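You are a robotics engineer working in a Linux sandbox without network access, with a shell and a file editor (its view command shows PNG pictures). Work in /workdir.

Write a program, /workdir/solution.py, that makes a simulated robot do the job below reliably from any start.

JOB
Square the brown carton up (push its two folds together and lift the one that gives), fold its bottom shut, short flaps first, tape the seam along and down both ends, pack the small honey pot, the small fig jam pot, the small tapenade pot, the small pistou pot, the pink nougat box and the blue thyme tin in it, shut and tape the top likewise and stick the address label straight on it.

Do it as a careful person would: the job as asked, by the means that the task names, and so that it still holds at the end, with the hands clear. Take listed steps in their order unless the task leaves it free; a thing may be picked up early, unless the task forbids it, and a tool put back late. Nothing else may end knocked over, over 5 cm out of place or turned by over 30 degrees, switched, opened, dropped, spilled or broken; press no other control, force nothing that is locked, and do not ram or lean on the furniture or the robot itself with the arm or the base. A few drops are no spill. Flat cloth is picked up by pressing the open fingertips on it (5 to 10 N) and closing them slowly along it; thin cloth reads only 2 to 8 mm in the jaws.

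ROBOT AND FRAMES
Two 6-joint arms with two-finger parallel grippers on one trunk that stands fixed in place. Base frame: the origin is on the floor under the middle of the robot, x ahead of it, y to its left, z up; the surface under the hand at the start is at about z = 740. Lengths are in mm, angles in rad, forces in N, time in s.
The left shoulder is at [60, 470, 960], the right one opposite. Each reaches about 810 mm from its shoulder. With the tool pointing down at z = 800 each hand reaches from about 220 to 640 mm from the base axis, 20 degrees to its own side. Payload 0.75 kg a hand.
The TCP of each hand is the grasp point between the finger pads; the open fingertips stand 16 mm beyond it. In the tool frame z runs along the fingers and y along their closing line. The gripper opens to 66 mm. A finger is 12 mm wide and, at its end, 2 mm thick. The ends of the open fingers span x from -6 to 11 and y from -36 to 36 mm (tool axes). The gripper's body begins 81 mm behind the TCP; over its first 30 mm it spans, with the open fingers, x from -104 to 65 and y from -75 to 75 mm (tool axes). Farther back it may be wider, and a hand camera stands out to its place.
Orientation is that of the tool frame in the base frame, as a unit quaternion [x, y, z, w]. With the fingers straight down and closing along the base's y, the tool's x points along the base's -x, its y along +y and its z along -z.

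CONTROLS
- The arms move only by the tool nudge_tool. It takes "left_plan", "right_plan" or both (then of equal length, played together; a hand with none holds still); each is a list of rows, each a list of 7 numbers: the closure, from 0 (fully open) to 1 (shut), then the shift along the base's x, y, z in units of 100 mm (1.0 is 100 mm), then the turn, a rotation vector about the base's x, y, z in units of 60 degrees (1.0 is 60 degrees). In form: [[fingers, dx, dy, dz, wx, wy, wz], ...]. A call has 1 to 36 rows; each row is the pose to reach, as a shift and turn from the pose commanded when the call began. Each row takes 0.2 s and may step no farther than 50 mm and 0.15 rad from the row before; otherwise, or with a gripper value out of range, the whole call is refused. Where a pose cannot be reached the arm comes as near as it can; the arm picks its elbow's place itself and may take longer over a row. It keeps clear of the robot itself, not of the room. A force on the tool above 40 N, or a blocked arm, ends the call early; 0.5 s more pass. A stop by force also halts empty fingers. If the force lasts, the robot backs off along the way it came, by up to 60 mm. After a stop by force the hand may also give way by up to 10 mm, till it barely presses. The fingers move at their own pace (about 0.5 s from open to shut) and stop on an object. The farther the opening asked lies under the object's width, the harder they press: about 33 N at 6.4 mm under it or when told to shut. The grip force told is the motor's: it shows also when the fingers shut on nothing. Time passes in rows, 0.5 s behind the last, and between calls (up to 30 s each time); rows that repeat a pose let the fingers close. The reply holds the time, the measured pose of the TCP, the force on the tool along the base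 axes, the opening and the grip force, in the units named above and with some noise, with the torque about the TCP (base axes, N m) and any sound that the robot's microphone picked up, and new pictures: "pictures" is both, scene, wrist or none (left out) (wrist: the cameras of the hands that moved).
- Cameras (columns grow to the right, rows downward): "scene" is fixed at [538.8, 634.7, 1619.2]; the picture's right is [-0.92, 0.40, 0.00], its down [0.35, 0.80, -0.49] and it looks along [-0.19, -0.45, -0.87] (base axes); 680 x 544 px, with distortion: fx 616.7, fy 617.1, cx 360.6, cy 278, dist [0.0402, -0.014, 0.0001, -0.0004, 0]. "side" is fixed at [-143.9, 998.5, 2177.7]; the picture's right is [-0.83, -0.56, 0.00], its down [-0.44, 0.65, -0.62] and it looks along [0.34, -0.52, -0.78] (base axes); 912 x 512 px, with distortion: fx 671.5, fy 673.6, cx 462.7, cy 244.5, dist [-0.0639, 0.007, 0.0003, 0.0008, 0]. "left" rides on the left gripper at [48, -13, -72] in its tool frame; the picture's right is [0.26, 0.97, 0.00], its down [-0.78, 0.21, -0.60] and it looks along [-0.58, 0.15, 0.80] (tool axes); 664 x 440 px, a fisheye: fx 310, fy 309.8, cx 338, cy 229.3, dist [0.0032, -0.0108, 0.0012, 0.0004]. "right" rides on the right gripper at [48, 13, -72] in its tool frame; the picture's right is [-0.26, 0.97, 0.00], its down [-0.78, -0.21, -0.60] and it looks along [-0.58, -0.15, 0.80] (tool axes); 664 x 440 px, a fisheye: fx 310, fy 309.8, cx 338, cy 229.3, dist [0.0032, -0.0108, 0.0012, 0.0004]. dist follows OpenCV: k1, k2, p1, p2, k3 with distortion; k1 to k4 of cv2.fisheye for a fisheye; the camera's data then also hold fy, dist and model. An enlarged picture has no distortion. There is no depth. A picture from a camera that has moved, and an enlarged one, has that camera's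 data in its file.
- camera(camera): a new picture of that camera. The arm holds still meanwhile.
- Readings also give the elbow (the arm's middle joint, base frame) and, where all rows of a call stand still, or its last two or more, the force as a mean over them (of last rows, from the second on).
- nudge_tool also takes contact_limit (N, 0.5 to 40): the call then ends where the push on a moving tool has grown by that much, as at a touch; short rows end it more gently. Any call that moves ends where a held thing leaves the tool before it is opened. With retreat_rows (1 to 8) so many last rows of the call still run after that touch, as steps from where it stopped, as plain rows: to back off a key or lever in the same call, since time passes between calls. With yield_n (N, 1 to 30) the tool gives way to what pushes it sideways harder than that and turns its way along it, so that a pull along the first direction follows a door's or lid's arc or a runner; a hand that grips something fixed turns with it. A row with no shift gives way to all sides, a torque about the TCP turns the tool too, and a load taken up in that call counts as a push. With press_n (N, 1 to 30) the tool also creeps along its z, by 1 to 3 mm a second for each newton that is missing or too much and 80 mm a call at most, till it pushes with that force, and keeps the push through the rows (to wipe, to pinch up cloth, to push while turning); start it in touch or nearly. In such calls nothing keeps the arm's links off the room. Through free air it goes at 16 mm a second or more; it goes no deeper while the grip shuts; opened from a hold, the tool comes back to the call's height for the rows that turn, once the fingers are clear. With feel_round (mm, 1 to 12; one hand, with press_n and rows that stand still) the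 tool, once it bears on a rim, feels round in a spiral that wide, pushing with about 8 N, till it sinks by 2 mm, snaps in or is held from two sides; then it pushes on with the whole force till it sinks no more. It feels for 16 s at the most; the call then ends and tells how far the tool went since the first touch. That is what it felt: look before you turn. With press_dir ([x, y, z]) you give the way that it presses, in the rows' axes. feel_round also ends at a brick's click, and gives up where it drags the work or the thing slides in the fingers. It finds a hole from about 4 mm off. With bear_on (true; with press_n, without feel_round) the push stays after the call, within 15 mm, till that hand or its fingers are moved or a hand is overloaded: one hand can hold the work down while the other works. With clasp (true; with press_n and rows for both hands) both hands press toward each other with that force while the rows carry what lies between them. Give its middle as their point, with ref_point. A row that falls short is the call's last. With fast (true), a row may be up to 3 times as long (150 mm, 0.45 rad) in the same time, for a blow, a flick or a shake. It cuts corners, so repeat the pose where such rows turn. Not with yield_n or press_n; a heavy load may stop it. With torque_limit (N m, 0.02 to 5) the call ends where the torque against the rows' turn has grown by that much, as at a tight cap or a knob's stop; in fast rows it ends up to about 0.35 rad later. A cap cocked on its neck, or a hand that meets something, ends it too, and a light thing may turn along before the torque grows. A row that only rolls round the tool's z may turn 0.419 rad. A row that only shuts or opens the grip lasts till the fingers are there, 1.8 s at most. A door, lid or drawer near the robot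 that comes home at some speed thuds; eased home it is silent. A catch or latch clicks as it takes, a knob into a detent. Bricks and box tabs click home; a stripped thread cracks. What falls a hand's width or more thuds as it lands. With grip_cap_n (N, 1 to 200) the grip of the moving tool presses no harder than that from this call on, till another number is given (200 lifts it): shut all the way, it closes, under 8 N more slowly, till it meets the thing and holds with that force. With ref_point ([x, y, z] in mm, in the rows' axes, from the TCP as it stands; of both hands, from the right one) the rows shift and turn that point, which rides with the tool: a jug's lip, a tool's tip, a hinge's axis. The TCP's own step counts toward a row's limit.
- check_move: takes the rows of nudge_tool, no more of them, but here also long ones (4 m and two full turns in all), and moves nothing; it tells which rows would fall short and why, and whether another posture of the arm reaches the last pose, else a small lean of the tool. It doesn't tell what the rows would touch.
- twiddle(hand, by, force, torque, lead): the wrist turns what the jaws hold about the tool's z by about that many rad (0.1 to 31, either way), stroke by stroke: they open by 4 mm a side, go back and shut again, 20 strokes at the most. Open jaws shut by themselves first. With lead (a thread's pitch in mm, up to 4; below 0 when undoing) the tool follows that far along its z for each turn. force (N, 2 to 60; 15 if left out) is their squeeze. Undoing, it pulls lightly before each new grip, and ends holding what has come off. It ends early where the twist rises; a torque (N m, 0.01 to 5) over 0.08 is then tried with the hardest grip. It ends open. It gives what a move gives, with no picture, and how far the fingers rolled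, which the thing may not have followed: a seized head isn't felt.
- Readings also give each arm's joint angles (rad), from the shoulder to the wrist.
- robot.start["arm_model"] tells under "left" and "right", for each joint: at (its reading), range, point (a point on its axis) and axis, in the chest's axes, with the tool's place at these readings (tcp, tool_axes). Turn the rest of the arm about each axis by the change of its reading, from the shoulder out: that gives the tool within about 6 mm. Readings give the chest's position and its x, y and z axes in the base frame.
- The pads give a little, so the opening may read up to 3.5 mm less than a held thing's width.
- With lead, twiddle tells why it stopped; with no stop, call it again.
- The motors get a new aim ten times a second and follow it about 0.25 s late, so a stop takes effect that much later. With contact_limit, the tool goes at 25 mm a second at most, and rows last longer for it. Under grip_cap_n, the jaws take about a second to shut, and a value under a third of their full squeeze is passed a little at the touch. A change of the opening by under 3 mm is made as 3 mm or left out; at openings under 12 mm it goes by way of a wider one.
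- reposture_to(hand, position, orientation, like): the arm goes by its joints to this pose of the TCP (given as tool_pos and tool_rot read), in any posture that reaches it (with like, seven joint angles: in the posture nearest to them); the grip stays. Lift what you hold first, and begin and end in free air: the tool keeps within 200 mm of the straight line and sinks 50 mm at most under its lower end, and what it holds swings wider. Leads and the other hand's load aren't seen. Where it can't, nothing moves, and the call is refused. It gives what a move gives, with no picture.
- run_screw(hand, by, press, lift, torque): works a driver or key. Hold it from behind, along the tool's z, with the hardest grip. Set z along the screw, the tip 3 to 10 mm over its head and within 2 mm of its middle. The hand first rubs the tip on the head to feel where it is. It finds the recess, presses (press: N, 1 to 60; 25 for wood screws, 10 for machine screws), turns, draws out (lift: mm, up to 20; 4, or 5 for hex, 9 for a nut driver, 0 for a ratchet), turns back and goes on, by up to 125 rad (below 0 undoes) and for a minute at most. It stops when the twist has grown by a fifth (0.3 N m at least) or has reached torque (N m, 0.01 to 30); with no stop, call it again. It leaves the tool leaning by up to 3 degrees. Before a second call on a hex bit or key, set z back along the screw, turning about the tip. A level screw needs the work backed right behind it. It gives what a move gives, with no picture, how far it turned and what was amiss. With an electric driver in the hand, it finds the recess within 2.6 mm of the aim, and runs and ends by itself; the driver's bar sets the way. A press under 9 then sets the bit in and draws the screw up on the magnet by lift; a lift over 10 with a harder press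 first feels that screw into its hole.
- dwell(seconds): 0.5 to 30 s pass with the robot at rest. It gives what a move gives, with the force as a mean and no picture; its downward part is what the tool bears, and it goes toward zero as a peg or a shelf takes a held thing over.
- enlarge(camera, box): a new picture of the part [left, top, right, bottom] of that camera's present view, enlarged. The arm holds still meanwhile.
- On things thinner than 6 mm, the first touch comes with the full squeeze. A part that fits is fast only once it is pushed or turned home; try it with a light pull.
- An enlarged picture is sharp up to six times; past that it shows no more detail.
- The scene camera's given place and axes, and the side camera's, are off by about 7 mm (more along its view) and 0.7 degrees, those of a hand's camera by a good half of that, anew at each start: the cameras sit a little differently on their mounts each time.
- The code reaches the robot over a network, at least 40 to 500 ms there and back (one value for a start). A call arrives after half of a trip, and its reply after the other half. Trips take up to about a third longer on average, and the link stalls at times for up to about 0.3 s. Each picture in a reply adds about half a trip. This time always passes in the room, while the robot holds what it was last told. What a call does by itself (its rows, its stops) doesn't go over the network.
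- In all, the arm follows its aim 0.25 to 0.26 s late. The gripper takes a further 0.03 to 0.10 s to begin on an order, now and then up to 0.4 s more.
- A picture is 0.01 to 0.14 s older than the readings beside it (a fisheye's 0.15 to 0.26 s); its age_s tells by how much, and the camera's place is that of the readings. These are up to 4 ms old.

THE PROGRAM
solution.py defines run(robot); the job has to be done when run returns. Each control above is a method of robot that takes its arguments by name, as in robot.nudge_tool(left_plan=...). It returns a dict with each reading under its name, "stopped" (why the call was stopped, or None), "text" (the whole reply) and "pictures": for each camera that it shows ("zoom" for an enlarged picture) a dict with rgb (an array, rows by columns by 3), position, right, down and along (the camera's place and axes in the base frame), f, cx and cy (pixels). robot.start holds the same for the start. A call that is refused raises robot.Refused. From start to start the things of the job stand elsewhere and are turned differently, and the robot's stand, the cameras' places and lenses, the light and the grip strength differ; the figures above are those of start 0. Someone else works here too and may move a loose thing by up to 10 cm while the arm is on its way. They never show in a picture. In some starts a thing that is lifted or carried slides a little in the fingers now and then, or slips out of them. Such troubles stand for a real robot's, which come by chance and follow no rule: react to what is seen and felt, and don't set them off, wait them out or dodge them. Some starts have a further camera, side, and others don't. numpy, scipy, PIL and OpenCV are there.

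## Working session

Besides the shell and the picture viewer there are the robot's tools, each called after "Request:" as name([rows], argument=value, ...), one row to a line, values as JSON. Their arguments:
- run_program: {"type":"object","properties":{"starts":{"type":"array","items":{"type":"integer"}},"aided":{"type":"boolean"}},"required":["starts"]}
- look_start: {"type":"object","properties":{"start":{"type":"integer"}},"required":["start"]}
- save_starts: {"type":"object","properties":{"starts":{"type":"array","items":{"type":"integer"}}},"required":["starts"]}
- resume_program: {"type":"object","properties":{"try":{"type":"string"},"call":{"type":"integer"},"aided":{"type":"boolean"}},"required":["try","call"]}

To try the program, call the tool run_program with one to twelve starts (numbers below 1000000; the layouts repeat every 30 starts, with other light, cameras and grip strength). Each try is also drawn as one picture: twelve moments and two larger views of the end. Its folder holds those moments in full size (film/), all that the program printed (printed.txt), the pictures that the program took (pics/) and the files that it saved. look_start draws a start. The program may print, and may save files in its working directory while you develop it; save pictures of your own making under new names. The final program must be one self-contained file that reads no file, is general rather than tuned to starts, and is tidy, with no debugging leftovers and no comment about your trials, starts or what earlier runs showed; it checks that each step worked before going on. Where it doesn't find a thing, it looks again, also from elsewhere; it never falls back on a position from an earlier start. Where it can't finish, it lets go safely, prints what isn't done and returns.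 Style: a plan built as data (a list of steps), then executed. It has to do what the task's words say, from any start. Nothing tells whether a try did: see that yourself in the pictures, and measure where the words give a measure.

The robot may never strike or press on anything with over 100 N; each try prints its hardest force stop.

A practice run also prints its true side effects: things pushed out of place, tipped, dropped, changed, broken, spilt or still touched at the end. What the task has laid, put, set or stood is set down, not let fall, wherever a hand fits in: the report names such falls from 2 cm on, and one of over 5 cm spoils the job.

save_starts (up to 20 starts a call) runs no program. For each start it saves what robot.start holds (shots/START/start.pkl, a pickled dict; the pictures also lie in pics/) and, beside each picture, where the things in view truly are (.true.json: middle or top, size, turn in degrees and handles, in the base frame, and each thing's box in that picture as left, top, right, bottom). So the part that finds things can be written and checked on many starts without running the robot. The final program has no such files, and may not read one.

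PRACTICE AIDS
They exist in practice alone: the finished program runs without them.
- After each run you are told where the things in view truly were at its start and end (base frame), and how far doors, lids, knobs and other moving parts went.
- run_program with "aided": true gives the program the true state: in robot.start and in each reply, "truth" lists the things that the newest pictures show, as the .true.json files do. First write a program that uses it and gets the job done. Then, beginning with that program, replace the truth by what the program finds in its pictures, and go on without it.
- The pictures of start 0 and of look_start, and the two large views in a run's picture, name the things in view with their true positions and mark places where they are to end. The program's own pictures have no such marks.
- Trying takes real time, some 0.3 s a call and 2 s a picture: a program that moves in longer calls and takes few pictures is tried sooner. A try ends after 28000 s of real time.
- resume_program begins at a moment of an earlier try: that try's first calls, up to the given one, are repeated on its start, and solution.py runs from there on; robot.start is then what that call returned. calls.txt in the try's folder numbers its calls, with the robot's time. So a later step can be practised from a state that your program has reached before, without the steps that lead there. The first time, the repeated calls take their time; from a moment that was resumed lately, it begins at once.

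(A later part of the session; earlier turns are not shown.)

```bash
cd /workdir && cat lib/d_things.py lib/f_eyes.py
```

```text
# ---------------------------------------------------------------- the things

LONG, WIDE, FLAP, CARD = 105.0, 95.0, 96.0, 3.5  # half the inner length and width, flap length, thickness of the card
RIM, SHORT_RIM = 45.5, 42.0  # creases of the long and the short flaps, from the walls' middle
FLAPS = ('far', 'near', 'left', 'right')
LYING = rot(Y, -90) @ rot(Z, 90)  # on its left wall, with its bottom toward the robot
DOWN = aim(-Z, -X)


class Carton:
    """The carton at rest on the table. Its x runs along the seam and its z to the end that is worked on, whose flaps
    are bent in by the angles upper; those of the other end are open or shut. Skew is its angle out of square."""

    def __init__(self, place, axes, upper=(0, 0, 0, 0), lower=0, skew=0):
        self.axes, self.flaps, self.lower, self.skew = axes, dict(zip(FLAPS, upper)), lower, skew
        self.middle = np.zeros(3)
        self.middle = vec(*place[:2], TABLE - min(c[2] - abs(A[2]) @ half for c, A, half in self.boxes()))

    def but(self, place=None, axes=None, skew=None, **flaps):
        return Carton(self.middle if place is None else place, self.axes if axes is None else axes,
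                      {**self.flaps, **flaps}.values(), self.lower, self.skew if skew is None else skew)

    def at(self, *p):
        return self.middle + self.axes @ vec(*p)

    def wall(self, name):
        """A wall's middle, its axes (level, upward, outward) and its half sizes."""
        lean, s = vec(sin(self.skew), cos(self.skew), 0), 1 if name in ('far', 'left') else -1
        middle, out, half = (LONG * X, vec(lean[1], -lean[0], 0), (WIDE, SHORT_RIM)) if name in FLAPS[:2] else (WIDE * lean, Y, (LONG, RIM))
        axes = np.array([vec(-out[1], out[0], 0) * s, Z, out * s]).T
        return self.at(*s * (middle + out * CARD / 2)), self.axes @ axes, vec(*half, CARD / 2)

    def flap(self, name, angle=None, end=1):
        """The middle of a flap's crease and its axes: along the crease, along the flap, outward."""
        middle, axes, half = self.wall(name)
        axes = axes * [end, end, 1]
        return middle + axes[:, 1] * half[1], axes @ hinge(0, -np.radians(self.flaps[name] if angle is None else angle))

    def boxes(self):
        parts = [self.wall(name) for name in FLAPS]
        for name, (_, _, half) in zip(FLAPS, parts[:4]):
            for crease, axes in (self.flap(name), self.flap(name, self.lower, -1)):
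                parts.append((crease + axes[:, 1] * FLAP / 2, axes, vec(half[0] - 3, FLAP / 2, CARD / 2)))
        return parts


def frame(place, z=TABLE):
    """Origin and axes of a level thing at a place (x, y, heading)."""
    return vec(place[0], place[1], z), rot(Z, place[2])


def flat_boxes(place):
    """The flat carton; its place is that of the wall that lies on the table between y = -105 and 105."""
    return [box((-142, -295, 0), (142, 105, 14), *frame(place))]


# The label's place is its middle, with its free end toward -x.
LABEL_TOP, LABEL_HALF = TABLE + 75, (55, 46)


def feeder_boxes(place):
    return [box((-31, -60, -75), (87, 60, 0), *frame(place, LABEL_TOP)), box((-55, -46, -2), (55, 46, 0), *frame(place, LABEL_TOP))]


# The gun's frame: origin in the roller's middle, x from the handle to the roller, y to the blade's side, z up as it lies.
GUN_LEVEL, GUN_HOLD, ROLLER = TABLE + 29, vec(-198, 33.5, -5), 12
GUN_GRIP = aim(-cos(20) * Z - sin(20) * X, -X)
GUN_BOXES = [box((-162, 3, -25), (-52, 113, 29)), box((-295, 21, -16), (-167, 46, 16)), box((-178, 10, -29), (-60, 66, -26)),
             box((-60, -8, -29), (12, 27, 25))]
RING = np.array([[cos(a), sin(a), 0] for a in range(0, 360, 10)])
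GUN_RIM = np.vstack([RING * 55 + vec(-107, 58, z) for z in (-25, 25)] + [RING * 12 + z * Z for z in (-27, 25)]
                    + [[(-178, 74, -29), (-178, 18, -29), (-10, -4, -29), (-12, 25.5, 25), (-12, 25.5, -27)]]
                    + [[(-295, y, z) for y in (21, 46) for z in (-16, 16)]])


def gun_boxes(place):
    origin, axes = frame(place, GUN_LEVEL)
    return [(origin + axes @ middle, axes, half) for middle, _, half in GUN_BOXES]


POT = vec(49, 49, 42)
GOODS = {'honey pot': POT, 'fig jam pot': POT, 'tapenade pot': POT, 'pistou pot': POT,
         'nougat box': vec(70, 40, 28), 'thyme tin': vec(62, 45, 34)}
BOARD = TABLE + 8


def good_box(name, place, foot=BOARD):
    half = GOODS[name] * (.45 if GOODS[name] is POT else .5)
    return box((-half[0], -half[1], 0), (half[0], half[1], GOODS[name][2]), *frame(place, foot))

# ---------------------------------------------------------------- finding things

def flat_edges():
    """The outline of the flat carton's upper layer, with the slots between its flaps."""
    half = [(42, 105.4), (42, 102.3), (138.5, 102.3), (138.5, -82.2), (48, -82.2), (48, -88.3), (142.3, -88.3),
            (142.3, -292.7), (45.5, -292.7), (45.5, -295.5)]
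    return polygon([(x, y, TABLE + np.interp(y, (-85, 105), (13.5, 7))) for x, y in [(-x, y) for x, y in half] + half[::-1]], 8)


def finger_edges():
    """The two edges that the hand's camera sees of each open finger, in the tool's frame."""
    t = np.linspace(.12, 1, 14)[:, None]
    lines = (vec(4.96, 29.98, 12), vec(-4.14, 32.35, -14), -X - Y), (vec(11.6, 31.16, 12), vec(17.14, 41.55, -14), X + Y)
    return np.concatenate([np.stack([a + (b - a) * t, unit(b - a) + 0 * t, out + 0 * t]) * [1, s, 1] for a, b, out in lines for s in (-1, 1)], 1)


FLAT_EDGES, FINGER_EDGES = flat_edges(), finger_edges()
ARM_SPREAD = vec(1, 1, 1, 2, 2, 4, 4, 4, 4, .4, .4, .4, .4, .4, .4, .2, .2, .2)


def fit_camera(view, camera, edges, like, spread):
    """Shift and turn a camera until the edges lie on those in its picture. Gives the change and the match."""
    view, found = copy.copy(view), []

    def nudged(x):
        return camera[0] + x[:3], expm(np.radians(x[3:])) @ camera[1]

    def measure(x, reach):
        view.camera = nudged(x)
        found.append(Match(view, edges, like, reach))
        return lambda x: found[-1].misfit(edges[0], nudged(x))

    x = refine(np.zeros(6), spread, measure, (25, 18, 12, 8, 5, 3, 3))
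    return x, found[-1]


def camera_mount(views):
    """How a hand's camera is off its given place, from where it sees the open fingers."""
    view = copy.copy(views[0])
    view.rgb, view.free = np.mean([v.rgb for v in views], 0), np.ones_like(view.free)
    return fit_camera(view, view.mount, FINGER_EDGES, dark, vec(2.6, 2.6, 2.6, .15, .15, .15))[0]


def find_flat(view, place, span):
    """The flat carton's rough place, and its outline in this picture."""
    place = search(view, FLAT_EDGES, brown, place, span, 14)
    return place, fit_camera(view, view.camera, moved(FLAT_EDGES, place), brown, vec(20, 20, 20, 4, 4, 4))[1]


def calibration(matches, mounts, place):
    """The errors of both arms and the flat carton's place that explain all views of it, and each view's misfit."""
    def misfits(x):
        points, errors = moved(FLAT_EDGES, x[36:])[0], dict(zip(HANDS, (x[:18], x[18:36])))
        return [m.misfit(points, m.view.pose(errors[m.view.arm.name])) for m in matches]

    x = np.r_[np.zeros(12), mounts['left'], np.zeros(12), mounts['right'], place]
    x = refine(x, np.r_[ARM_SPREAD, ARM_SPREAD, 50, 50, 20], lambda *_: lambda x: np.concatenate(misfits(x)), (200, 60, 20, 6, 3, 3))
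    return dict(zip(HANDS, (x[:18], x[18:36]))), x[36:], np.array([np.median(abs(r)) for r in misfits(x)])


# Views of the flat carton that tell the joints' errors apart: azimuth, elevation, distance, roll, wrist posture.
CALIBRATION_VIEWS = [(140, 55, 260, 150, 0), (200, 35, 390, 90, 0), (110, 40, 340, 120, 0), (120, 45, 390, 15, 0),
                     (130, 35, 410, -105, 1), (90, 40, 390, 165, 1), (80, 35, 400, -75, 1)]


class Eyes(Rig):
    """Takes the hands' cameras to where they see things, and keeps what is known of these."""

    def __init__(self, robot):
        super().__init__(robot)
        self.flat = self.carton = self.gun = self.label = None
        self.goods, self.packed, self.guesses = {}, {}, []

    def viewpoint(self, hand, point, azimuth, elevation, distance, roll, pitch=24):
        """The pose from which a hand's camera looks at a point; the azimuth runs from ahead round the hand's own side."""
        s = SIDE[hand]
        away = vec(cos(elevation) * cos(azimuth), s * cos(elevation) * sin(azimuth), sin(elevation))
        R = aim(-away, Z) @ rot(Z, roll * s) @ rot(Y, pitch)
        return point + away * distance - R @ vec(48, 0, -72), R, 0

    def view(self, hand):
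        self.call('dwell', seconds=.5)
        return View(self.arms[hand], self.arms[OTHER[hand]], self.call('camera', camera=hand)['pictures'][hand])

    def look(self, hand, point, azimuth, elevation, distance):
        """A view of a point from about this direction, from a place that is easy to get to."""
        arm, options = self.arms[hand], []
        for a, e, roll in product((0, -20, 20, -45, 45), (0, -12, 12, -24), range(0, 360, 30)):
            pose = self.viewpoint(hand, point, azimuth + a, elevation + e, distance, roll, 18)
            try:
                postures = arm.joints(*pose[:2])
            except Trouble:
                continue
            options += [(abs(a) / 30 + abs(e) / 12 + abs(sin(roll)) / 2 + norm(q - arm.q) / 2, wrist, q, pose) for wrist, q in enumerate(postures)
                        if (q > LIMITS[:, 0] + .15).all() and (q < LIMITS[:, 1] - .15).all() and abs(q[4]) > .3 and .75 < q[2] < 2.6]
        boxes = self.obstacles(hand)
        for _, wrist, q, pose in sorted(options, key=lambda o: o[0]):
            if arm.room(q[None], boxes, 66).min() > 28:
                self.travel(hand, pose, wrist=wrist)
                return self.view(hand)
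        raise Trouble(f'the {hand} hand has no place to look from')

    def find(self, what, measure, hand, point, azimuth, elevation, distance):
        """Look from one direction after another till measure makes something of a view."""
        for turn, rise, farther in ((0, 0, 1), (-55, -10, 1.1), (50, -15, 1.1), (0, 15, 1.4), (-80, -25, 1.4), (-120, 5, 1.2), (20, -30, 1.3)):
            try:
                found = measure(self.look(hand, point, azimuth + turn, min(elevation + rise, 88), distance * farther))
            except Trouble:
                continue
            if found is not None:
                return found
        raise Trouble(f'{what} is not to be seen')

    def calibrate(self):
        """Find the flat carton and use it as the target that shows how the arms' readings are off."""
        self.things['unknown'] = [box((150, -1000, TABLE), (1100, 1000, TABLE + 90))]
        place, span = vec(420, 95, 5), (110, 110, 30)
        place, _ = find_flat(self.view('right'), place, span)
        matches, mounts = [], {}
        for hand in HANDS[::-1]:
            views = []
            for *where, wrist in CALIBRATION_VIEWS:
                origin, axes = frame(place)
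                try:
                    self.travel(hand, self.viewpoint(hand, origin - 95 * axes[:, 1], *where), wrist=wrist)
                except Trouble:
                    continue
                views.append(self.view(hand))
                match = find_flat(views[-1], place, (110, 110, 30))[1]
                if match.share > .45:
                    matches.append(match)
            if sum(m.view.arm.name == hand for m in matches) < 4:
                raise Trouble(f'the {hand} camera did not see the flat carton')
            mounts[hand] = camera_mount(views)
            self.travel(hand, self.viewpoint(hand, vec(450, 380 * SIDE[hand], 770), 180, 75, 300, 180))
        errors, self.flat, misfits = calibration(matches, mounts, place)
        if np.sort(misfits)[-2] > 1.6:
            raise Trouble('the views of the flat carton disagree')
        for hand, arm in self.arms.items():
            arm.errors = errors[hand]
            arm.goal = arm.pose()
        self.things['carton'] = flat_boxes(self.flat)

    def survey(self):
        """Find the label on its feeder, the tape gun, and the goods on their board."""
        self.label = self.find('the label', lambda view: place_label(view, vec(500, -290, 0), (130, 110, 35)), 'right', vec(500, -285, LABEL_TOP), 180, 70, 420)
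        self.things['feeder'] = feeder_boxes(self.label)
        self.see_gun(self.label + vec(80, -190, 0), (110, 80, 35), 380)
        for name in GOODS:
            if name not in self.goods:
                self.see_good(name, np.mean([*self.goods.values()], 0) if self.goods else vec(430, 410, 0), 420)
        middle, size, turn = cv2.minAreaRect(np.float32([place[:2] for place in self.goods.values()]))
        half = vec(*size) / 2 + 45
        self.things['board'] = [box((*-half, 0), (*half, BOARD - TABLE), *frame((*middle, turn)))]
        del self.things['unknown']

    def expect(self, carton):
        self.carton, self.things['carton'] = carton, carton.boxes()
        return carton

    def see_flat(self):
        origin, axes = frame(self.flat)
        self.flat = self.find('the flat carton', lambda view: place_flat(view, self.flat), 'right', origin - 95 * axes[:, 1], 150, 58, 330)
        self.things['carton'] = flat_boxes(self.flat)
        return self.flat

    def see_carton(self, hand):
        point = vec(*self.carton.middle[:2], (TABLE + max(b[0][2] for b in self.carton.boxes()) + 55) / 2)

        def seen_by(hand):
            return self.find('the carton', lambda view: place_carton(view, self.carton, self.guesses), hand, point, 125, 50, 420)

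        try:
            self.expect(seen_by(hand))
        except Trouble:
            other = self.arms[OTHER[hand]]
            if len(other.cargo) or other.push.any():
                raise
            self.expect(seen_by(other.name))
        self.guesses = []
        return self.carton

    def see_gun(self, place, span, distance):
        origin, axes = frame(place, GUN_LEVEL)
        self.gun = self.find('the tape gun', lambda view: place_gun(view, place, span), 'right', origin + axes @ vec(-160, 40, 0), 150, 65, distance)
        self.things['gun'] = gun_boxes(self.gun)

    def see_good(self, name, place, distance):
        """Find one of the goods near a place, and note where the others are that are not packed yet."""
        def hidden(view, other):
            return sample(view.free, view.project(25 * RING + vec(*self.goods[other][:2], BOARD + GOODS[other][2]))).min() < .5

        def measure(view):
            known = [other for other in self.goods if other != name]
            seen = {other: place_good(view, other, self.goods.get(other, place), 120 if other in known else 200, BOARD)
                    for other in GOODS if other not in self.packed and not (other in known and hidden(view, other))}
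            for other, found in seen.items():
                if found is not None:
                    self.goods[other], self.things[other] = found, [good_box(other, found)]
            return seen[name]

        return self.find(f'the {name}', measure, 'left', vec(*place[:2], BOARD + 30), 170, 70, distance)
```

```bash
cd /workdir && sed -n 1,330p lib/g_job.py
```

```text
# ---------------------------------------------------------------- the work

SQUARED_Y = -14  # where the carton stands once it is squared
GUN_ROLL = [(0, 0, 0), (8, 3, 0), (16, 6, 0), (30, 10, -3), (45, 15, -6), (60, 22, -10), (70, 30, -14)]  # from lying to held
GUN_CREEP = vec(8, 0, 0)  # how far the gun works its way out of the grip while taping
LANDING, TOP_END = 91, 93  # how far from the seam's middle the roller comes down on it and leaves it
LEG_START, LEG_END, LEG_PRESS = 25, 53, 5.6  # the roller's way on an end wall, below its height on the seam, and its push
LABEL_ASIDE = 38  # from the seam to the label's middle


class Job(Eyes):
    """The steps of the job. Each looks before it acts, and checks what it has done."""

    level = 0  # how much higher than expected the right hand has felt the flat carton
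    holding = False  # whether the left hand lies on the carton's flaps
    labelled = False  # whether the label has been brought to the carton
    gun_home, stowed = None, True  # where the tape gun belongs, and whether it has been left there
    nod = slid = 0  # how far the tape gun has turned and slid in the grip
    veer = 0  # how far its roller has been seen to veer aside on the far end
    sway = drift = 0  # how far the carton's top has swayed aside on the open flaps below, and how much of that along the seam
    doubted = None  # a place at which one of the goods was not made out from close by

    def attempt(self, title, method, args):
        """Do a step. If it fails, take the hands back, look at the carton again and try anew. Tells whether it worked."""
        for again in range(5):
            try:
                if again:
                    self.recover()
                getattr(self, method)(**args)
                return True
            except Trouble as trouble:
                print(f'Could not {title}: {trouble}.')
        return False

    def recover(self):
        free = ['right'] if self.holding else HANDS
        for h in free:
            self.withdraw(h)
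        if self.carton and not self.holding:
            self.see_carton('left')

    def give_up(self):
        """Put the tape gun down if it is held, and take the hands away."""
        acts = [(self.put_gun, ())] * (self.arms['right'].load is not None) + [(self.withdraw, (h,)) for h in HANDS] + [(self.park, (HANDS,))]
        for act, args in acts:
            try:
                act(*args)
            except Trouble as trouble:
                print(f'While letting go: {trouble}.')

    def park(self, hands):
        for h in hands:
            self.travel(h, tip_at(vec(340, 340 * SIDE[h], 980), DOWN, 0))

    def pinch_flap(self, hand, pose):
        """Slide the half-open fingers over a flap's edge and shut them on it."""
        self.go(**{hand: (*pose[:2], .5)}, step=16)
        self.go(**{hand: (*pose[:2], 1)}, hold=2)
        if not 1 < self.arms[hand].gap < 6:
            raise Trouble(f'the {hand} hand missed the flap')

    # ------------------------------------------------------------ squaring

    def squaring(self, place, along, angle, press=0, bend=0, off=(0, 0), up=(0, 0)):
        """Both hands at the folds of the carton, which lay flat at this place and is open by an angle. The right one presses
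        toward the wall's foot and bends the creases; the left one holds against it and slides the carton toward the table's middle."""
        origin, axes = frame(place)
        slide = (SQUARED_Y - place[1]) * np.interp(angle, (20, 60), (0, 1))
        force = press * vec(0, cos(angle), -sin(angle)) + bend * vec(0, sin(angle), cos(angle))
        against = force[1] - .4 * force[2] * np.interp(angle, (15, 25, 60, 70, 86), (0, 1, 1, 0, -.5))
        left = vec(along, LONG + CARD * sin(angle) + off[0] + slide, 2.5 + up[0])
        right = vec(along, slide - LONG - 2 * WIDE * cos(angle) - off[1], CARD - .4 + 2 * WIDE * sin(angle) + up[1] + self.level)
        tilts = np.interp(angle, (30, 60, 84), (17, 22, 28)), np.interp(angle, (10, 45, 87, 112), (14, 35, 40, 32))
        return {'left': tip_at(origin + axes @ left, axes @ rot(X, -tilts[0]) @ aim(-Z, -Y), 1, (9, 0, 16), axes @ (-max(against, 0) * Y)),
                'right': tip_at(origin + axes @ right, axes @ rot(X, tilts[1]) @ DOWN, 0, (0, -33, 16), axes @ force)}

    def squaring_ease(self, place, along):
        way = [self.squaring(place, along, 2, off=(7, 7))] + [self.squaring(place, along, a) for a in (12, 20, 32, 50, 86)]
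        rim = box_skin(flat_boxes(place)[0], 15)
        room = min(box_distance(rim, b).min() for b in self.obstacles(but=('table', 'carton')))
        return sum(self.ease(h, [w[h] for w in way], ['carton']) for h in HANDS) - max(0, .4 - room / 40) ** 2

    def slide_flat(self):
        """Slide the flat carton, by two fingertips on it, to where the hands get at both its folds."""
        options = [(vec(x, y, 0), along) for x in (360, 380, 400) for y in range(50, 160, 10) for along in (0, -25)]
        goal, self.along = max(options, key=lambda o: self.squaring_ease(*o) - abs(o[0] - (405, 90, 0)).sum() / 5000 + o[1] / 5000)
        for _ in range(4):
            place = self.see_flat()
            if (abs(place - goal) < (10, 6, 2.5)).all():
                return

            def tips(t, up=0, force=0):
                out = {}
                for h, y in (('left', 20), ('right', -220)):
                    a, b, p = (origin + axes @ vec(0, y, 12 + up) for origin, axes in map(frame, (place, goal, place + t * (goal - place))))
                    out[h] = tip_at(p, rot(X, -8 * SIDE[h]) @ DOWN, 1, force=force * (.4 * (t > 0) * (b - a) / max(norm(b - a), 5) - Z))
                return out

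            for h in HANDS:
                self.travel(h, tips(0, 70)[h], tips(1)[h])
            self.go(**tips(0), step=15)
            self.go(**tips(0, 0, 9))
            self.level = np.clip(self.lag('right')[2], -2.5, 2.5)
            self.go(**{h: [tips(t, 0, 9)[h] for t in (.02, .25, .5, .75, 1)] for h in HANDS}, step=8)
            self.go(**{h: [tips(1)[h], tips(1, 70)[h]] for h in HANDS}, step=15)
            self.flat, self.things['carton'] = goal, flat_boxes(goal)
        raise Trouble('the flat carton does not slide into place')

    def square(self):
        """Push the two folds together, lift the right one, and bend the walls on past square so that they stay."""
        def hands(*state, **more):
            return self.squaring(self.flat, self.along, *state, **more)

        def opening(*angles):
            way = [hands(a, np.interp(a, (60, 86, 95, 102, 112, 125), (16, 25, 25, 15, 8, 3)), .089 * min(a, 62) + cos(a)) for a in angles]
            return {h: [w[h] for w in way] for h in HANDS}

        def in_folds():
            return sum(norm(self.lag(h)[1:]) for h in HANDS) < 10

        for h in HANDS:
            self.travel(h, hands(2, off=(7, 7), up=(60, 60))[h], *opening(12, 50, 86, 135)[h])
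        self.go(**hands(2, off=(7, 7), up=(6, 5)), step=12)
        self.settle(*HANDS)
        self.go(**hands(2, off=(7, 7)), step=3)
        self.go(**hands(2), step=3)
        self.go(**hands(2, 16), hold=1)
        caught = in_folds()
        if caught:
            self.go(**opening(7), step=3, hold=1)
            self.go(**opening(12, 20, 30), step=6)
        if not in_folds():
            back = [hands(a) for a in (30, 20, 10) if caught] + [hands(4), hands(4, off=(8, 8)), hands(4, off=(8, 8), up=(60, 60))]
            self.go(**{h: [w[h] for w in back] for h in HANDS}, step=10)
            self.slide_flat()
            self.level += 1 if caught else -1.5
            raise Trouble('the flat carton does not open')
        self.go(**opening(45, 60, 72, 86), step=8)
        self.go(left=hands(86, off=(14, 0), up=(3, 0))['left'], right=opening(94)['right'], step=5)
        self.go(left=[hands(86, off=(y, 0), up=(z, 0))['left'] for y, z in ((18, 45), (95, 150), (190, 230))])
        self.go(right=opening(102, 112, 125, 135.5)['right'], step=8)
        self.call('dwell', seconds=7)
        self.go(right=[hands(a, 0, bend, up=(0, up))['right'] for a, bend, up in ((130, 3, 1), (115, 1, 1), (100, 0, 2), (90, 0, 3), (78, 0, 4))], step=6)
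        self.go(right=hands(76, off=(0, 20), up=(0, 50))['right'], step=12)
        self.expect(Carton((self.flat[0], SQUARED_Y), rot(Z, self.flat[2]) @ LYING))
        if abs(self.see_carton('left').skew) > 18:
            raise Trouble('the carton does not stay square')

    # ------------------------------------------------------------ moving the carton

    def tip(self, place, axes, contact):
        """Clasp the carton by its sides, lift it a little, tip it by a quarter turn and set it down at a place."""
        start = self.carton
        if start.axes[:, 2] @ axes[:, 2] > .7:
            return
        across = np.round(start.axes.T @ Y * .7)
        half, before = abs(across @ vec(LONG, WIDE, 0)) + 1.5, start.axes @ across
        yaw = wrap(heading(axes @ across) - heading(before))
        turn = np.degrees(logm(rot(Z, -yaw) @ axes @ start.axes.T) @ before)
        down = -Z * np.sign(start.axes[2, 2] + axes[2, 2])

        def hands(t, up=0, out=0, force=0):
            carton = start.but(start.middle[:2] + t * (place - start.middle[:2]), rot(Z, yaw * t) @ rot(before, turn * t) @ start.axes)
            p, side, eye = carton.at(*contact) + up * Z, carton.axes @ across, carton.axes @ down
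            lean = 11 * eye[2]
            return {'left': tip_at(p + (half + out) * side, aim(-cos(lean) * side - sin(lean) * eye, eye), 0, force=-force * side),
                    'right': tip_at(p - (half + out) * side, aim(cos(11) * side - sin(11) * Z, -Z), 1, force=force * side)}

        way = [hands(0, 0, 0, 10)] + [hands(t, 15, 0, 10) for t in np.linspace(0, 1, 10)] + [hands(1, 0, 0, 10)]
        for h in HANDS:
            self.travel(h, hands(0, 15, 25)[h], *[w[h] for w in way])
        self.go(**hands(0, 0, 3), step=10)
        self.guesses = [start.but(place, axes)]
        self.go(**way[0])
        self.go(**way[1], step=12)
        self.go(**{h: [w[h] for w in way[2:]] for h in HANDS}, step=12, turn=5)
        self.go(**hands(1))
        self.go(**hands(1, 15, 25), step=10)
        self.expect(self.guesses.pop())
        self.see_carton('left')

    def other_end(self):
        """From here on, work on the end that is still open."""
        self.expect(Carton(self.carton.middle, self.carton.axes @ rot(Y, 180), lower=90))
        self.drift = 0

    def swing(self, place):
        """Take the carton by a long flap and turn it till its seam runs away from the robot."""
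        start = self.carton

        def hand(t, back=0, grip=1, up=0):
            carton = start.but(start.middle[:2] + t * (place - start.middle[:2]), rot(Z, (1 - t) * heading(start.axes[:, 0])))
            crease, axes = carton.flap('left')
            R = carton.axes @ rot(Y, 15 - 37 * t) @ DOWN
            return tip_at(crease + 66 * axes[:, 1] - back * R[:, 2] + up * Z, R, grip)

        self.park(['right'])
        self.travel('left', hand(0, 55, .5), hand(.5), hand(1))
        self.pinch_flap('left', hand(0))
        self.go(left=[hand(t, up=2) for t in np.linspace(0, 1, 6)] + [hand(1)], step=12, turn=4)
        self.go(left=hand(1, 0, .6), hold=2)
        self.go(left=[hand(1, 42, .6), (hand(1, 42)[0] + vec(-20, 50, 10), None)])
        self.expect(start.but(place, EYE3))
        self.see_carton('left')

    def push(self, hand, wall, place, slope):
        """Push the upright carton by a wall to a place, with the tips of an open hand that slopes down toward it."""
        start = self.carton

        def at(t, out=0, up=0, force=0):
            carton = start.but(start.middle[:2] + t * (place - start.middle[:2]), rot(Z, heading(start.axes[:, 0]) * max(0, 1 - 2 * t)))
            middle, axes, _ = carton.wall(wall)
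            away = axes[:, 2]
            return tip_at(middle + (CARD / 2 + out) * away + (24 + up) * Z, aim(-cos(slope) * away - sin(slope) * Z, -Z), 0, (-2, 0, 16), -force * away)

        self.travel(hand, at(0, 25, 25), at(0), at(1))
        self.go(**{hand: [at(0, 5)] + [at(t, force=2) for t in (.25, .5, 1)]}, step=8)
        self.go(**{hand: at(1, 25, 25)})
        self.expect(start.but(place, EYE3))
        self.see_carton(hand)

    def shove(self, hand, place, slope):
        """Push the carton sideways to a place, and then away from the robot if it has come too near."""
        self.park([OTHER[hand]])
        self.push(hand, hand, place, slope)
        if self.carton.middle[0] < place[0] - 9:
            self.push(hand, 'near', vec(place[0], self.carton.middle[1]), 62)
        if norm(self.carton.middle[:2] - place) > 20:
            raise Trouble('the carton does not slide into place')

    # ------------------------------------------------------------ the flaps

    def spread(self):
        """Bend the left flap a little outward: the carton has stood on it, and the short flaps catch on it if it leans in."""
        carton = self.carton

        def pinch(angle, back=0, grip=1, force=0):
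            crease, axes = carton.flap('left', angle)
            return tip_at(crease + (66 + back) * axes[:, 1], carton.axes @ rot(X, angle) @ DOWN, grip, force=force * axes[:, 2])

        self.travel('left', pinch(0, 60, .5), pinch(0), pinch(-16))
        self.pinch_flap('left', pinch(carton.flaps['left']))
        self.go(left=pinch(-16, force=1), step=6, hold=2)
        self.go(left=[pinch(-3), pinch(-3, 0, .5)], step=6, hold=2)
        self.go(left=pinch(-3, 60, .5))
        self.expect(carton.but(left=-3))
        if self.see_carton('left').flaps['left'] > 1.5:
            raise Trouble('the left flap still leans in')

    def fold_short(self, most, tilts, lean, aside):
        """Push both short flaps in at once, on past level, so that they stay well bent. The left hand takes the far one.
        Tilts, lean and aside give, over the flaps' angle, how each hand stands to get there."""
        carton = self.carton

        def hand(h, angle, off=3, up=65):
            name = 'far' if h == 'left' else 'near'
            crease, axes = carton.flap(name, angle)
            out, side = carton.wall(name)[1][:, 2], carton.axes[:, 1] * SIDE[h]
            tilt, over, along = (np.interp(angle, (0, 45, 80, most), row[h]) for row in (tilts, lean, aside))
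            back = cos(tilt) * (cos(over) * Z + sin(over) * side) + sin(tilt) * out
            return tip_at(crease + up * axes[:, 1] + off * axes[:, 2] + along * side, aim(-back, -out), 1, (9 if angle < tilt + 45 else 4, 0, 16))

        def both(angles, *more):
            return {h: [hand(h, a, *more) for a in angles] for h in HANDS}

        for h in HANDS:
            self.travel(h, hand(h, 0, 16, 105 if tilts[h][0] < 20 else 80), *both((0, 60, most))[h])
        self.go(**both([0], 14), step=10)
        self.go(**both(np.linspace(0, most, 10)), step=8, hold=1)
        rest = .58 * (most - 9)
        self.go(**both(np.linspace(most, rest - 12, 6)), step=10)
        self.go(**both([rest - 20], 25, 85))
        self.expect(carton.but(far=rest, near=rest, skew=0))
        seen = self.see_carton('left')
        if min(seen.flaps['far'], seen.flaps['near']) < 35:
            raise Trouble('the short flaps do not stay bent')

    def holder(self, x, y, z, force=0, along=0, grip=0):
        """The left hand lying low across the carton's end, its fingertips at this place above the creases."""
        axes = self.carton.axes
        return tip_at(self.carton.at(x, y, RIM + z), axes @ aim(-sin(60) * Y - cos(60) * Z, Z), grip, (0, 0, 16), axes @ vec(along, 0, -force))

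    def fold_long(self, tilt, most, eye):
        """Hold the short flaps down, fold each long flap over them by its end, and leave the left hand lying on both."""
        carton = self.carton

        def presser(z):
            R = carton.axes @ rot(X, max(0, z - 50) * .3) @ aim(-Z, Y)
            return tip_at(carton.at(0, -20 - max(0, z - 65) / 2, RIM + z), R, 0)

        def pinch(h, angle, back=0, grip=1):
            crease, axes = carton.flap(h, angle)
            R = carton.axes @ rot(X, angle * SIDE[h]) @ aim(sin(tilt) * X - cos(tilt) * Z, eye * Z)
            return tip_at(crease + 70 * axes[:, 1] - 78 * carton.axes[:, 0] - back * R[:, 2], R, grip)

        def fold(h):
            first = carton.flaps[h]
            self.travel(h, pinch(h, first, 65, .5), *[pinch(h, a) for a in (first, 40, most)])
            self.pinch_flap(h, pinch(h, first))
            self.go(**{h: [pinch(h, a) for a in np.linspace(first, most, 6)[1:]]}, step=10)

        def on_flap(angle, off=3):
            return self.holder(15, WIDE + 2 - 60 * sin(angle) + off * cos(angle), 60 * cos(angle) + off * sin(angle))

        rest, short_free = carton.flaps['left'], carton.flaps['right'] < 20
        if short_free:
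            self.travel('right', presser(120), presser(0))
            self.go(right=[presser(90), presser(65)])
            self.go(right=presser(-10), step=10)
            self.expect(carton.but(far=96, near=96))
            fold('left')
            rest = max(rest, .58 * (most - 9))
            self.go(left=[pinch('left', most - 15), pinch('left', rest)], step=10)
            self.go(left=pinch('left', rest, 0, .6), hold=2)
            self.go(left=pinch('left', rest, 65, .6))
            self.expect(self.carton.but(left=rest))
        self.travel('left', on_flap(rest, 50), on_flap(90))
        self.go(left=[on_flap(rest, 8)] + [on_flap(a) for a in np.linspace(rest, 90, 5)] + [self.holder(15, 37, 3, 6)], step=10)
        self.expect(self.carton.but(left=89))
        if short_free:
            self.go(right=[presser(5), presser(65), presser(90), presser(120)])
        fold('right')
        height = 72 * cos(most) / sin(most) + 2
        self.go(left=[self.holder(15, 37, 3), self.holder(15, 35, height + 20), self.holder(15, -25, height + 16), self.holder(15, -25, height)], step=10)
        self.go(right=pinch('right', most, 0, .85), hold=2)
        self.go(right=[pinch('right', most, 38, .85), (pinch('right', most, 38)[0] + vec(-8, -25, 50), None)])
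        self.hold_down()
        self.see_carton('right')
        self.holding = True
```

```bash
cd /workdir && sed -n 331,640p lib/g_job.py; cat lib/h_plan.py lib/i_run.py
```

```text
    def hold_down(self):
        self.go(left=[self.holder(12, -18, 3), self.holder(12, -18, 3, 10)], step=5, hold=1)
        if self.lag('left')[2] > 16:
            raise Trouble('the flaps do not go down')
        self.expect(self.carton.but(far=90, near=90, left=90, right=90))

    # ------------------------------------------------------------ the tape

    def gun_pose(self, roll, pitch, yaw, up=0, aside=0):
        """The right hand with the gun at its place on the table, rolled onto its belly and raised by its handle."""
        origin, axes = frame(self.gun)
        G = axes @ rot(Z, yaw) @ rot(Y, pitch) @ rot(X, roll)
        origin = origin + axes @ vec(-min(10, roll), aside, up - (GUN_RIM @ G.T)[:, 2].min())
        return origin + G @ GUN_HOLD, G @ GUN_GRIP

    def take_gun(self):
        arm = self.arms['right']
        if arm.load:
            self.put_gun()
        self.see_gun(self.gun, (110, 110, 45), 320)
        p, R = self.gun_pose(0, 0, 0)
        self.travel('right', (p + 90 * Z, R, .3), (p, R))
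        self.go(right=(p + 55 * Z, R))
        self.settle('right')
        seen = place_gun(self.view('right'), self.gun, (12, 12, 4))
        if seen is None:
            raise Trouble('the tape gun is not where it was')
        if self.gun_home is None or self.stowed and norm((seen - self.gun_home)[:2]) > 35:
            self.gun_home = seen
        self.gun, self.stowed = seen, False
        p, R = self.gun_pose(0, 0, 0)
        self.go(right=[(p + 30 * Z, R), (p, R)], step=12)
        self.go(right=(p, R, 1), hold=3, limits={'grip_cap_n': 200})
        if not 18 < arm.gap < 28:
            raise Trouble('the hand missed the tape gun')
        del self.things['gun']
        self.nod = self.slid = 0
        arm.cargo = (np.vstack([box_skin(b) for b in GUN_BOXES]) - GUN_HOLD) @ GUN_GRIP
        self.go(right=[self.gun_pose(*r) for r in GUN_ROLL[1:]], step=10, turn=4)
        arm.load = .4, GUN_GRIP.T @ vec(85, 15, -3)
        self.go(right=self.gun_pose(75, 35, -14, 100), step=10)
        self.gun = self.gun_home - GUN_CREEP

    def put_gun(self):
        arm = self.arms['right']
        self.go(right=self.gun_pose(*GUN_ROLL[-1], 25), step=15)
        self.go(right=self.gun_pose(*GUN_ROLL[-1]), step=6)
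        arm.unload()
        self.go(right=[self.gun_pose(*r) for r in GUN_ROLL[-2::-1]], step=10, turn=4)
        self.go(right=(None, None, .3), hold=2)
        self.shift('right', 90 * Z)
        self.things['gun'] = gun_boxes(self.gun)

    def stow_gun(self):
        """Put the tape gun down, and see that it lies where it belongs."""
        if not self.arms['right'].load:
            self.take_gun()
        self.put_gun()
        self.see_gun(self.gun, (110, 110, 45), 320)
        self.stowed = norm((self.gun - self.gun_home)[:2]) < 35 and abs(self.gun - self.gun_home)[2] < 20
        if not self.stowed:
            raise Trouble('the tape gun is not back in its place')

    def roller(self, x, z, pitch, along=0, down=0):
        """The right hand with the gun's roller at this place on the seam, where it pushes along it and down.
        Under load the gun twists, nods and slides in the grip, and the hand makes up for that."""
        G = self.carton.axes @ rot(Y, pitch) @ rot(X, 90)
        reach, force = -G @ GUN_HOLD, self.carton.axes @ vec(along, 0, -down)
        torque = np.cross(reach, force) / 1000
        moment = (torque + np.cross(G @ vec(85, 15, 0), 3.9 * Z) / 1000) @ G[:, 2]
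        twist = np.sign(moment) * np.interp(abs(moment), (0, .5, .8, 1.1), (0, 1.5, 9.5, 14))
        return (self.carton.at(x, self.sway, RIM + 2 + ROLLER + z) - reach - self.slid * G[:, 0],
                G @ rot(Z, twist) @ rot(Y, -self.nod) @ GUN_GRIP, None, np.r_[force, torque])

    def tape(self, **how):
        """Tape the seam and both ends, take the hands back, and see that the strip is there."""
        arm = self.arms['right']
        if self.nod or not arm.load:
            self.take_gun()
        if not self.holding:
            self.travel('left', self.holder(12, -40, 110), self.holder(12, -15, 3))
            self.go(left=self.holder(12, -40, 70), step=10)
            self.hold_down()
        self.holding, self.guesses = False, [self.carton.but(left=53, right=53)]
        try:
            self.roll_tape(**how)
        finally:
            p, R = arm.pose()
            x = (p - R @ GUN_GRIP.T @ GUN_HOLD - self.carton.middle) @ self.carton.axes[:, 0]
            out = -25 if x < -LONG else 10 if x > LONG else 0
            self.go(right=[(p + self.carton.axes @ vec(out, 0, 7), R, None, NO_PUSH), self.roller(x + 1.8 * out, 32, np.interp(x, (-100, 0), (60, 90))),
                           self.roller(min(x + 1.8 * out, 80), 100, 55)], step=8)
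            x, y, _ = (self.arms['left'].tip() - self.carton.middle) @ self.carton.axes
            self.go(left=[self.holder(x, y, 3), self.holder(x - 10, y + 40, 70)])
            self.go(right=[self.gun_pose(85, 40, -5, 260, 170), self.gun_pose(75, 35, -14, 100)], step=15)
        if min(self.see_carton('left').flaps.values()) < 90:
            raise Trouble('the flaps have sprung open')
        for part, point, where in (('seam', (0, 0, RIM), (130, 60, 280)), ('near', (-LONG, 0, RIM - 25), (125, 30, 230)),
                                   ('far', (LONG, 0, RIM - 25), (68, 30, 220))):
            self.find(f'the tape ({part})', lambda view: is_taped(view, self.carton, part), 'left', self.carton.at(*point), *where)

    def roll_tape(self, weight, lead, pitch):
        """Roll a strip up the far end, along the seam and down the near end, and cut it there, while the left hand bears on
        the flaps with a weight. The roller starts a lead to the right, as it veers left. On the near end the gun has this pitch."""
        carton, end, off, self.sway = self.carton, LONG + CARD + ROLLER, np.zeros(2), 0

        def roller(x, z, *more):
            return self.roller(x + off[0], z + off[1], *more)

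        def lag():
            return self.lag('right', -GUN_HOLD @ GUN_GRIP) @ carton.axes

        def press(way, x, z, pitch, along, down, nod=0):
            """Press the roller this way on a face, and note how far from its expected place that is met."""
            touch = roller(x, z, pitch)
            self.nod += nod
            self.go(right=[touch, roller(x, z, pitch, along, down)], step=5, turn=3)
            if lag() @ way > 13:
                raise Trouble('the roller slipped off the carton')
            off[:] += np.clip(lag() @ way, -12, 12) * way[::2]
            self.go(right=roller(x, z, pitch, along, down), step=5)

        def aside(view, z):
            return roller_aside(view, carton, LANDING, z, lag()[1]) - lag()[1]

        def steer(right):
            self.nod += np.degrees(right / -GUN_HOLD[0])

        x, y, _ = (self.arms['left'].tip() - carton.middle) @ carton.axes
        self.go(left=self.holder(x, y, 3, weight, 3))
        self.go(right=[roller(end, 45, 80), roller(LANDING, 35, 100), roller(LANDING, 16, 100)], step=20, turn=4)
        steer(.6 * aside(self.view('left'), 14 + lag()[2]) + lead + self.veer)
        self.go(right=[roller(LANDING + 15, 22, 95), roller(end + 16, 18, 85), roller(end + 10, -LEG_END, 92), roller(end + 5, -LEG_END, 92)],
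                step=15, turn=4)
        press(-X, end, -LEG_END, 92, -LEG_PRESS, 0)
        self.go(right=roller(end, -12, 92, -LEG_PRESS), step=5)
        off[0], self.nod, self.slid = 0, self.nod + 4, 5
        self.go(right=[roller(end - 8, -17, 96), roller(end - 8, 14, 100), roller(LANDING, 14, 100)], step=6, turn=3)
        press(-Z, LANDING, 0, 100, -1, 8)
        view = self.view('left')
        left, sway = aside(view, 0), top_aside(view, carton)
        steer(left)
        self.sway, self.veer = sway, self.veer + np.clip(left / 2, -4, 6) * (abs(left) < 20)
        if abs(left - sway) > 5:
            self.go(right=[roller(LANDING, 5, 100), roller(LANDING, 0, 100), roller(LANDING, 0, 100, -1, 8)], step=5)
        self.go(left=[self.holder(x, y, 10), self.holder(x, 10, 14), self.holder(0, 58, 14), self.holder(0, 58, 3, 14)], step=8)
        self.sway += self.drift / 2
        self.go(right=roller(-TOP_END, 0, 100, -1, 8), step=8)
        self.go(right=[roller(-TOP_END, 1, 100), roller(-97, 3, 70), roller(-97, 3, pitch)], left=self.holder(0, 58, 3, weight, -3), step=10, turn=5)
        self.sway = top_aside(self.view('left'), carton)
        self.drift = self.sway - sway
        self.go(right=[roller(-112, 3, pitch), roller(-end - 6, -9, pitch), roller(-end - 6, -LEG_START, pitch)], step=5)
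        off[1] -= np.clip(lag()[2], 0, 8)
        press(X, -end, -LEG_START, pitch, LEG_PRESS, 1, 6)
        self.go(right=roller(-end, -LEG_END, pitch, LEG_PRESS, 1), step=5)
        self.go(right=[roller(-end, -LEG_END, 48, 5), roller(-end - 2, -LEG_END, 56, 4), roller(-end - 5, -LEG_END, 64, 4)], step=8, turn=4)

    # ------------------------------------------------------------ the goods

    def pack(self, name, spot, grips):
        """Set one of the goods on a spot of the carton's floor. Grips are the ways the hand can stand there: yaw, pitch, lean."""
        end, span = self.carton.at(*spot, CARD / 2 - SHORT_RIM), 120 if name in self.packed else 30
        if name not in self.packed:
            self.fetch(name, end, grips)
        self.packed[name] = self.find(f'the packed {name}', lambda view: place_good(view, name, end, span, end[2]), 'left', self.carton.middle, 110, 82, 300)

    def fetch(self, name, end, grips):
        arm, carton, size = self.arms['left'], self.carton, GOODS[name]
        hold = vec(0 if size is POT else 14, 0, size[2] - 18)

        def closure(spare):
            return max(0, 1 - (size[1] + spare) / 66)

        def hand(p, axes, grip, up=0, closed=None):
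            return tip_at(p + axes @ hold + up * Z, axes @ grip, closed)

        def way(place, turn, grip):
            start, axes = frame((*place[:2], place[2] + turn), BOARD)
            back, clear = wrap(heading(carton.axes[:, 0]) - place[2] - turn), (start[1] - carton.middle[1] - 195) / (start[1] - end[1])
            return [hand(start, axes, grip, up, closed) for up, closed in ((60, closure(17)), (40, None), (0, None), (60, None))] + [
                hand(start + t * (end - start), rot(Z, back * t) @ axes, grip, 205) for t in np.linspace(np.clip(clear, 0, .5), 1, 4)]

        place = self.see_good(name, self.goods[name], 300)
        options = [(turn, rot(Z, yaw) @ aim(-Z, X) @ rot(Y, pitch) @ rot(X, lean), k) for k, (yaw, pitch, lean) in enumerate(grips)
                   for turn in range(0, 360, 20 if size is POT else 180)]
        turn, grip, _ = max(options, key=lambda o: self.ease('left', way(place, *o[:2]), [name, 'board']) - abs(wrap(place[2] + o[0])) / 20000 - .03 * o[2])
        above, hover, *rest = way(place, turn, grip)
        self.travel('left', above, *rest, hand(end, carton.axes, grip))
        self.go(left=hover, step=15)
        self.settle('left')
        seen = place_good(self.view('left'), name, place, 30, BOARD)
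        if seen is None and self.doubted is not None and norm((place - self.doubted)[:2]) < 4:
            seen = place
        if seen is None or norm((seen - place)[:2]) > 14 or abs(wrap(seen[2] - place[2], 180)) > 12:
            self.doubted = place
            raise Trouble(f'the {name} is not where it was')
        place = vec(*seen[:2], place[2] + wrap(seen[2] - place[2], 180))
        _, hover, down, *carry = way(place, turn, grip)
        self.go(left=[hover, down], step=8)
        if self.lag('left')[2] > 7:
            raise Trouble(f'the fingers did not get round the {name}')
        self.go(left=(None, None, 1), hold=5, limits={'grip_cap_n': 12})
        if abs(arm.gap - size[1] + 2) > 6:
            self.go(left=(None, None, closure(17)), hold=2, limits={'grip_cap_n': 200})
            raise Trouble(f'the hand missed the {name}')
        del self.things[name]
        arm.cargo, arm.load = (box_skin(good_box(name, place), 15) - down[0]) @ down[1], (.1, 16 * Z)
        inside = (arm.skin(arm.follow([*carry, hand(end, carton.axes, grip)], arm.q)[-1:], size[1] + 8)[0] - carton.middle) @ carton.axes
        inside = inside[inside[:, 2] < RIM + FLAP]
        middle = end - carton.axes @ ((inside.min(0) + inside.max(0)) / 2 * [1, 1, 0])
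        try:
            self.go(left=[*carry, hand(middle, carton.axes, grip, 205)])
            self.settle('left')
            self.go(left=[hand(p, carton.axes, grip, up) for p, up in ((middle, 56), (end, 50), (end, 10))], step=12)
            self.go(left=hand(end, carton.axes, grip, -5), step=4)
            if self.lag('left')[2] > 16:
                raise Trouble(f'the {name} does not reach the floor of the carton')
        except Trouble:
            here = arm.pose()[0]
            if arm.load:
                back = carry[:1] + [w for w in carry[1:] if norm((w[0] - down[0])[:2]) < norm((here - down[0])[:2])]
                self.go(left=[(vec(*here[:2], back[-1][0][2]), None), *back[::-1], down], step=15)
            elif abs(here[1] - carton.middle[1]) < WIDE:
                self.packed[name] = end
            arm.unload()
            self.go(left=(None, None, closure(12)), hold=3, limits={'grip_cap_n': 200})
            raise
        arm.unload()
        self.packed[name] = end
        self.go(left=hand(end, carton.axes, grip, -3, closure(9)), hold=3)
        self.go(left=[hand(p, carton.axes, grip, up) for p, up in ((end, 40), (middle, 56), (middle, 205))], step=15, limits={'grip_cap_n': 200})

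    # ------------------------------------------------------------ the label

    def wiper(self, x, y, z, force=0):
        return self.holder(x, LABEL_ASIDE + y, 3 + z, force, grip=.6)

    def see_label(self, z, droop, span):
        """How far the label is off its place, z above the carton and drooping by an angle, as the left hand's camera sees it."""
        p, level = self.carton.at(0, LABEL_ASIDE, RIM + 2 + z), rot(self.carton.axes[:, 1], -droop)
        place = vec(*p[:2], heading(self.carton.axes[:, 0]))

        def measure(view):
            view.camera = p + level @ (view.camera[0] - p), level @ view.camera[1]
            return place_label(view, place, span, p[2])

        return self.find('the label', measure, 'left', p, 130, 70, 260) - place

    def lay_label(self):
        """Take the label by its free end, lay it along the seam on one flap and press its other end on."""
        self.label = self.find('the label', lambda view: place_label(view, self.label, (110, 110, 25)), 'right', vec(*self.label[:2], LABEL_TOP), 160, 60, 240)
        origin, axes = frame(self.label, LABEL_TOP)
        self.things['feeder'], off = feeder_boxes(self.label), np.zeros(3)

        def hand(tilt):
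            return rot(Y, tilt) @ rot(Z, -15) @ aim(X, Y)

        def pinch(x, z, tilt, grip=None):
            return tip_at(origin + axes @ vec(x - LABEL_HALF[0] + 13, 0, z), axes @ hand(tilt), grip)

        def lay(x, z, tilt):
            turn = rot(Z, -off[2])
            middle = self.carton.at(0, LABEL_ASIDE, RIM + 2 + z) - turn @ vec(*off[:2], 0)
            return tip_at(middle + turn @ self.carton.axes[:, 0] * x, turn @ self.carton.axes @ hand(tilt))

        self.travel('right', pinch(-38, 15, 22, .6), pinch(0, 0, 22), lay(-38, 70, 5), lay(-42, 6, 22))
        self.go(right=pinch(-25, 6, 22))
        self.settle('right')
        self.go(right=pinch(0, 0, 22), step=8)
        self.go(right=(None, None, 1), hold=3)
        self.go(right=[pinch(-4, 8, 19), pinch(-15, 38, 14)], step=5)
        self.go(right=[pinch(-25, 90, 8), lay(-38, 70, 5)], step=15)
        self.settle('right')
        try:
            off[:] = self.see_label(60, 16, (25, 25, 27))
        except Trouble:
            self.go(right=[pinch(-25, 90, 8), pinch(-15, 38, 14), pinch(0, 2, 20), pinch(0, 2, 20, .6), pinch(-38, 15, 22)], step=10)
            raise
        self.labelled, self.things['label'] = True, [box((-60, -50, 0), (60, 50, 70), self.carton.at(0, LABEL_ASIDE, RIM), self.carton.axes)]
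        self.travel('left', self.wiper(27, 120, 70), self.wiper(27, 0, 0))
        del self.things['label']
        self.go(right=lay(-38, 45, 7), step=10)
        self.go(right=[lay(-38, 28, 7), lay(-41, 14, 15), lay(-42, 6, 22)], step=4, turn=3)
        self.go(left=[self.wiper(27, 0, 30), self.wiper(27, 0, 0), self.wiper(27, 0, 0, 8)], step=10)
        self.go(left=self.wiper(12, 0, 0, 8), step=5)
        self.go(right=(None, None, .85), hold=2)
        self.go(right=[lay(-68, 6, 22), lay(-74, 25, 22)], step=5)
        self.go(right=[lay(-85, 50, 22), lay(-115, 85, 22)])

    def stick_label(self):
        """Lay the label on, wipe it down from end to end, and see that it is straight."""
        if self.labelled:
            self.travel('left', self.wiper(12, 0, 50), self.wiper(12, 0, 0))
            self.go(left=[self.wiper(12, 0, 0), self.wiper(12, 0, 0, 8)], step=10)
        else:
            self.lay_label()
        self.go(left=[self.wiper(-34, 0, 0, 8), self.wiper(34, 0, 0, 8)], step=8)
        self.go(left=[self.wiper(34, 0, 0), self.wiper(34, 0, 20), self.wiper(20, 130, 90)])
        if abs(self.see_label(0, 0, (40, 40, 27))[2]) > 8:
            raise Trouble('the label is not straight')

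# ---------------------------------------------------------------- the plan

def both(*row):
    return {'left': row, 'right': row}


PLAN = [
    ('find the flat carton', 'calibrate', {}),
    ('find the goods, the tape gun and the label', 'survey', {}),
    ('slide the flat carton clear', 'slide_flat', {}),
    ('square the carton up', 'square', {}),
    ('stand it on its top', 'tip', dict(place=vec(410, 30), axes=rot(Z, 90), contact=(0, -40, 0))),
    ('fold the short bottom flaps', 'fold_short', dict(most=128, tilts=both(45, 45, 38, 16), lean=both(0, 0, 0, 0), aside=both(0, 0, 0, 0))),
    ('turn the seam away from the robot', 'swing', dict(place=vec(402, -48))),
    ('fold the long bottom flaps', 'fold_long', dict(tilt=75, most=82, eye=1)),
    ('take the tape gun', 'take_gun', {}),
    ('tape the bottom', 'tape', dict(weight=25, lead=4, pitch=38)),
    ('put the tape gun back', 'stow_gun', {}),
    ('turn to the top', 'other_end', {}),
    ('lay the carton on its end wall', 'tip', dict(place=vec(390, 0), axes=rot(Y, 90), contact=(-40, 0, -15))),
    ('stand it on its bottom', 'tip', dict(place=vec(392, 28), axes=EYE3, contact=(-45, 0, 30))),
    ('push it toward the goods', 'shove', dict(hand='right', place=vec(398, 75), slope=30)),
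    ('pack the honey pot', 'pack', dict(name='honey pot', spot=(65, -31), grips=[(342, 21, -8)])),
    ('pack the fig jam pot', 'pack', dict(name='fig jam pot', spot=(65, 31), grips=[(30, 24, 4)])),
    ('pack the tapenade pot', 'pack', dict(name='tapenade pot', spot=(7, -33), grips=[(150, -18, 12)])),
    ('pack the pistou pot', 'pack', dict(name='pistou pot', spot=(7, 33), grips=[(210, -18, -12)])),
    ('pack the nougat box', 'pack', dict(name='nougat box', spot=(-62, -27), grips=[(180, 9, 12), (0, -30, -10)])),
    ('pack the thyme tin', 'pack', dict(name='thyme tin', spot=(-62, 27), grips=[(180, 9, -12), (0, -30, 10)])),
    ('bend the left top flap out of the way', 'spread', {}),
    ('fold the short top flaps', 'fold_short', dict(most=112, tilts={'left': (0, -3, 0, 6), 'right': (35, 37, 36, 32)},
                                                    lean={'left': (20, 10, 3, 3), 'right': (20, 15, 7, 7)},
                                                    aside={'left': (15, -8, -4, -4), 'right': (-20, -10, -7, -7)})),
    ('push the carton toward the tape gun', 'shove', dict(hand='left', place=vec(400, -28), slope=13)),
    ('fold the long top flaps', 'fold_long', dict(tilt=60, most=61, eye=-1)),
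    ('take the tape gun', 'take_gun', {}),
    ('tape the top', 'tape', dict(weight=20, lead=10, pitch=42)),
    ('put the tape gun back', 'stow_gun', {}),
    ('stick the label on', 'stick_label', {}),
    ('take the hands away', 'park', dict(hands=HANDS)),
]


def run(robot):
    job = Job(robot)
    for k, step in enumerate(PLAN):
        if not job.attempt(*step):
            job.give_up()
            print('Not done:', '; '.join(title for title, _, _ in PLAN[k:]))
            return
    print('The carton is packed, taped and labelled.')
```

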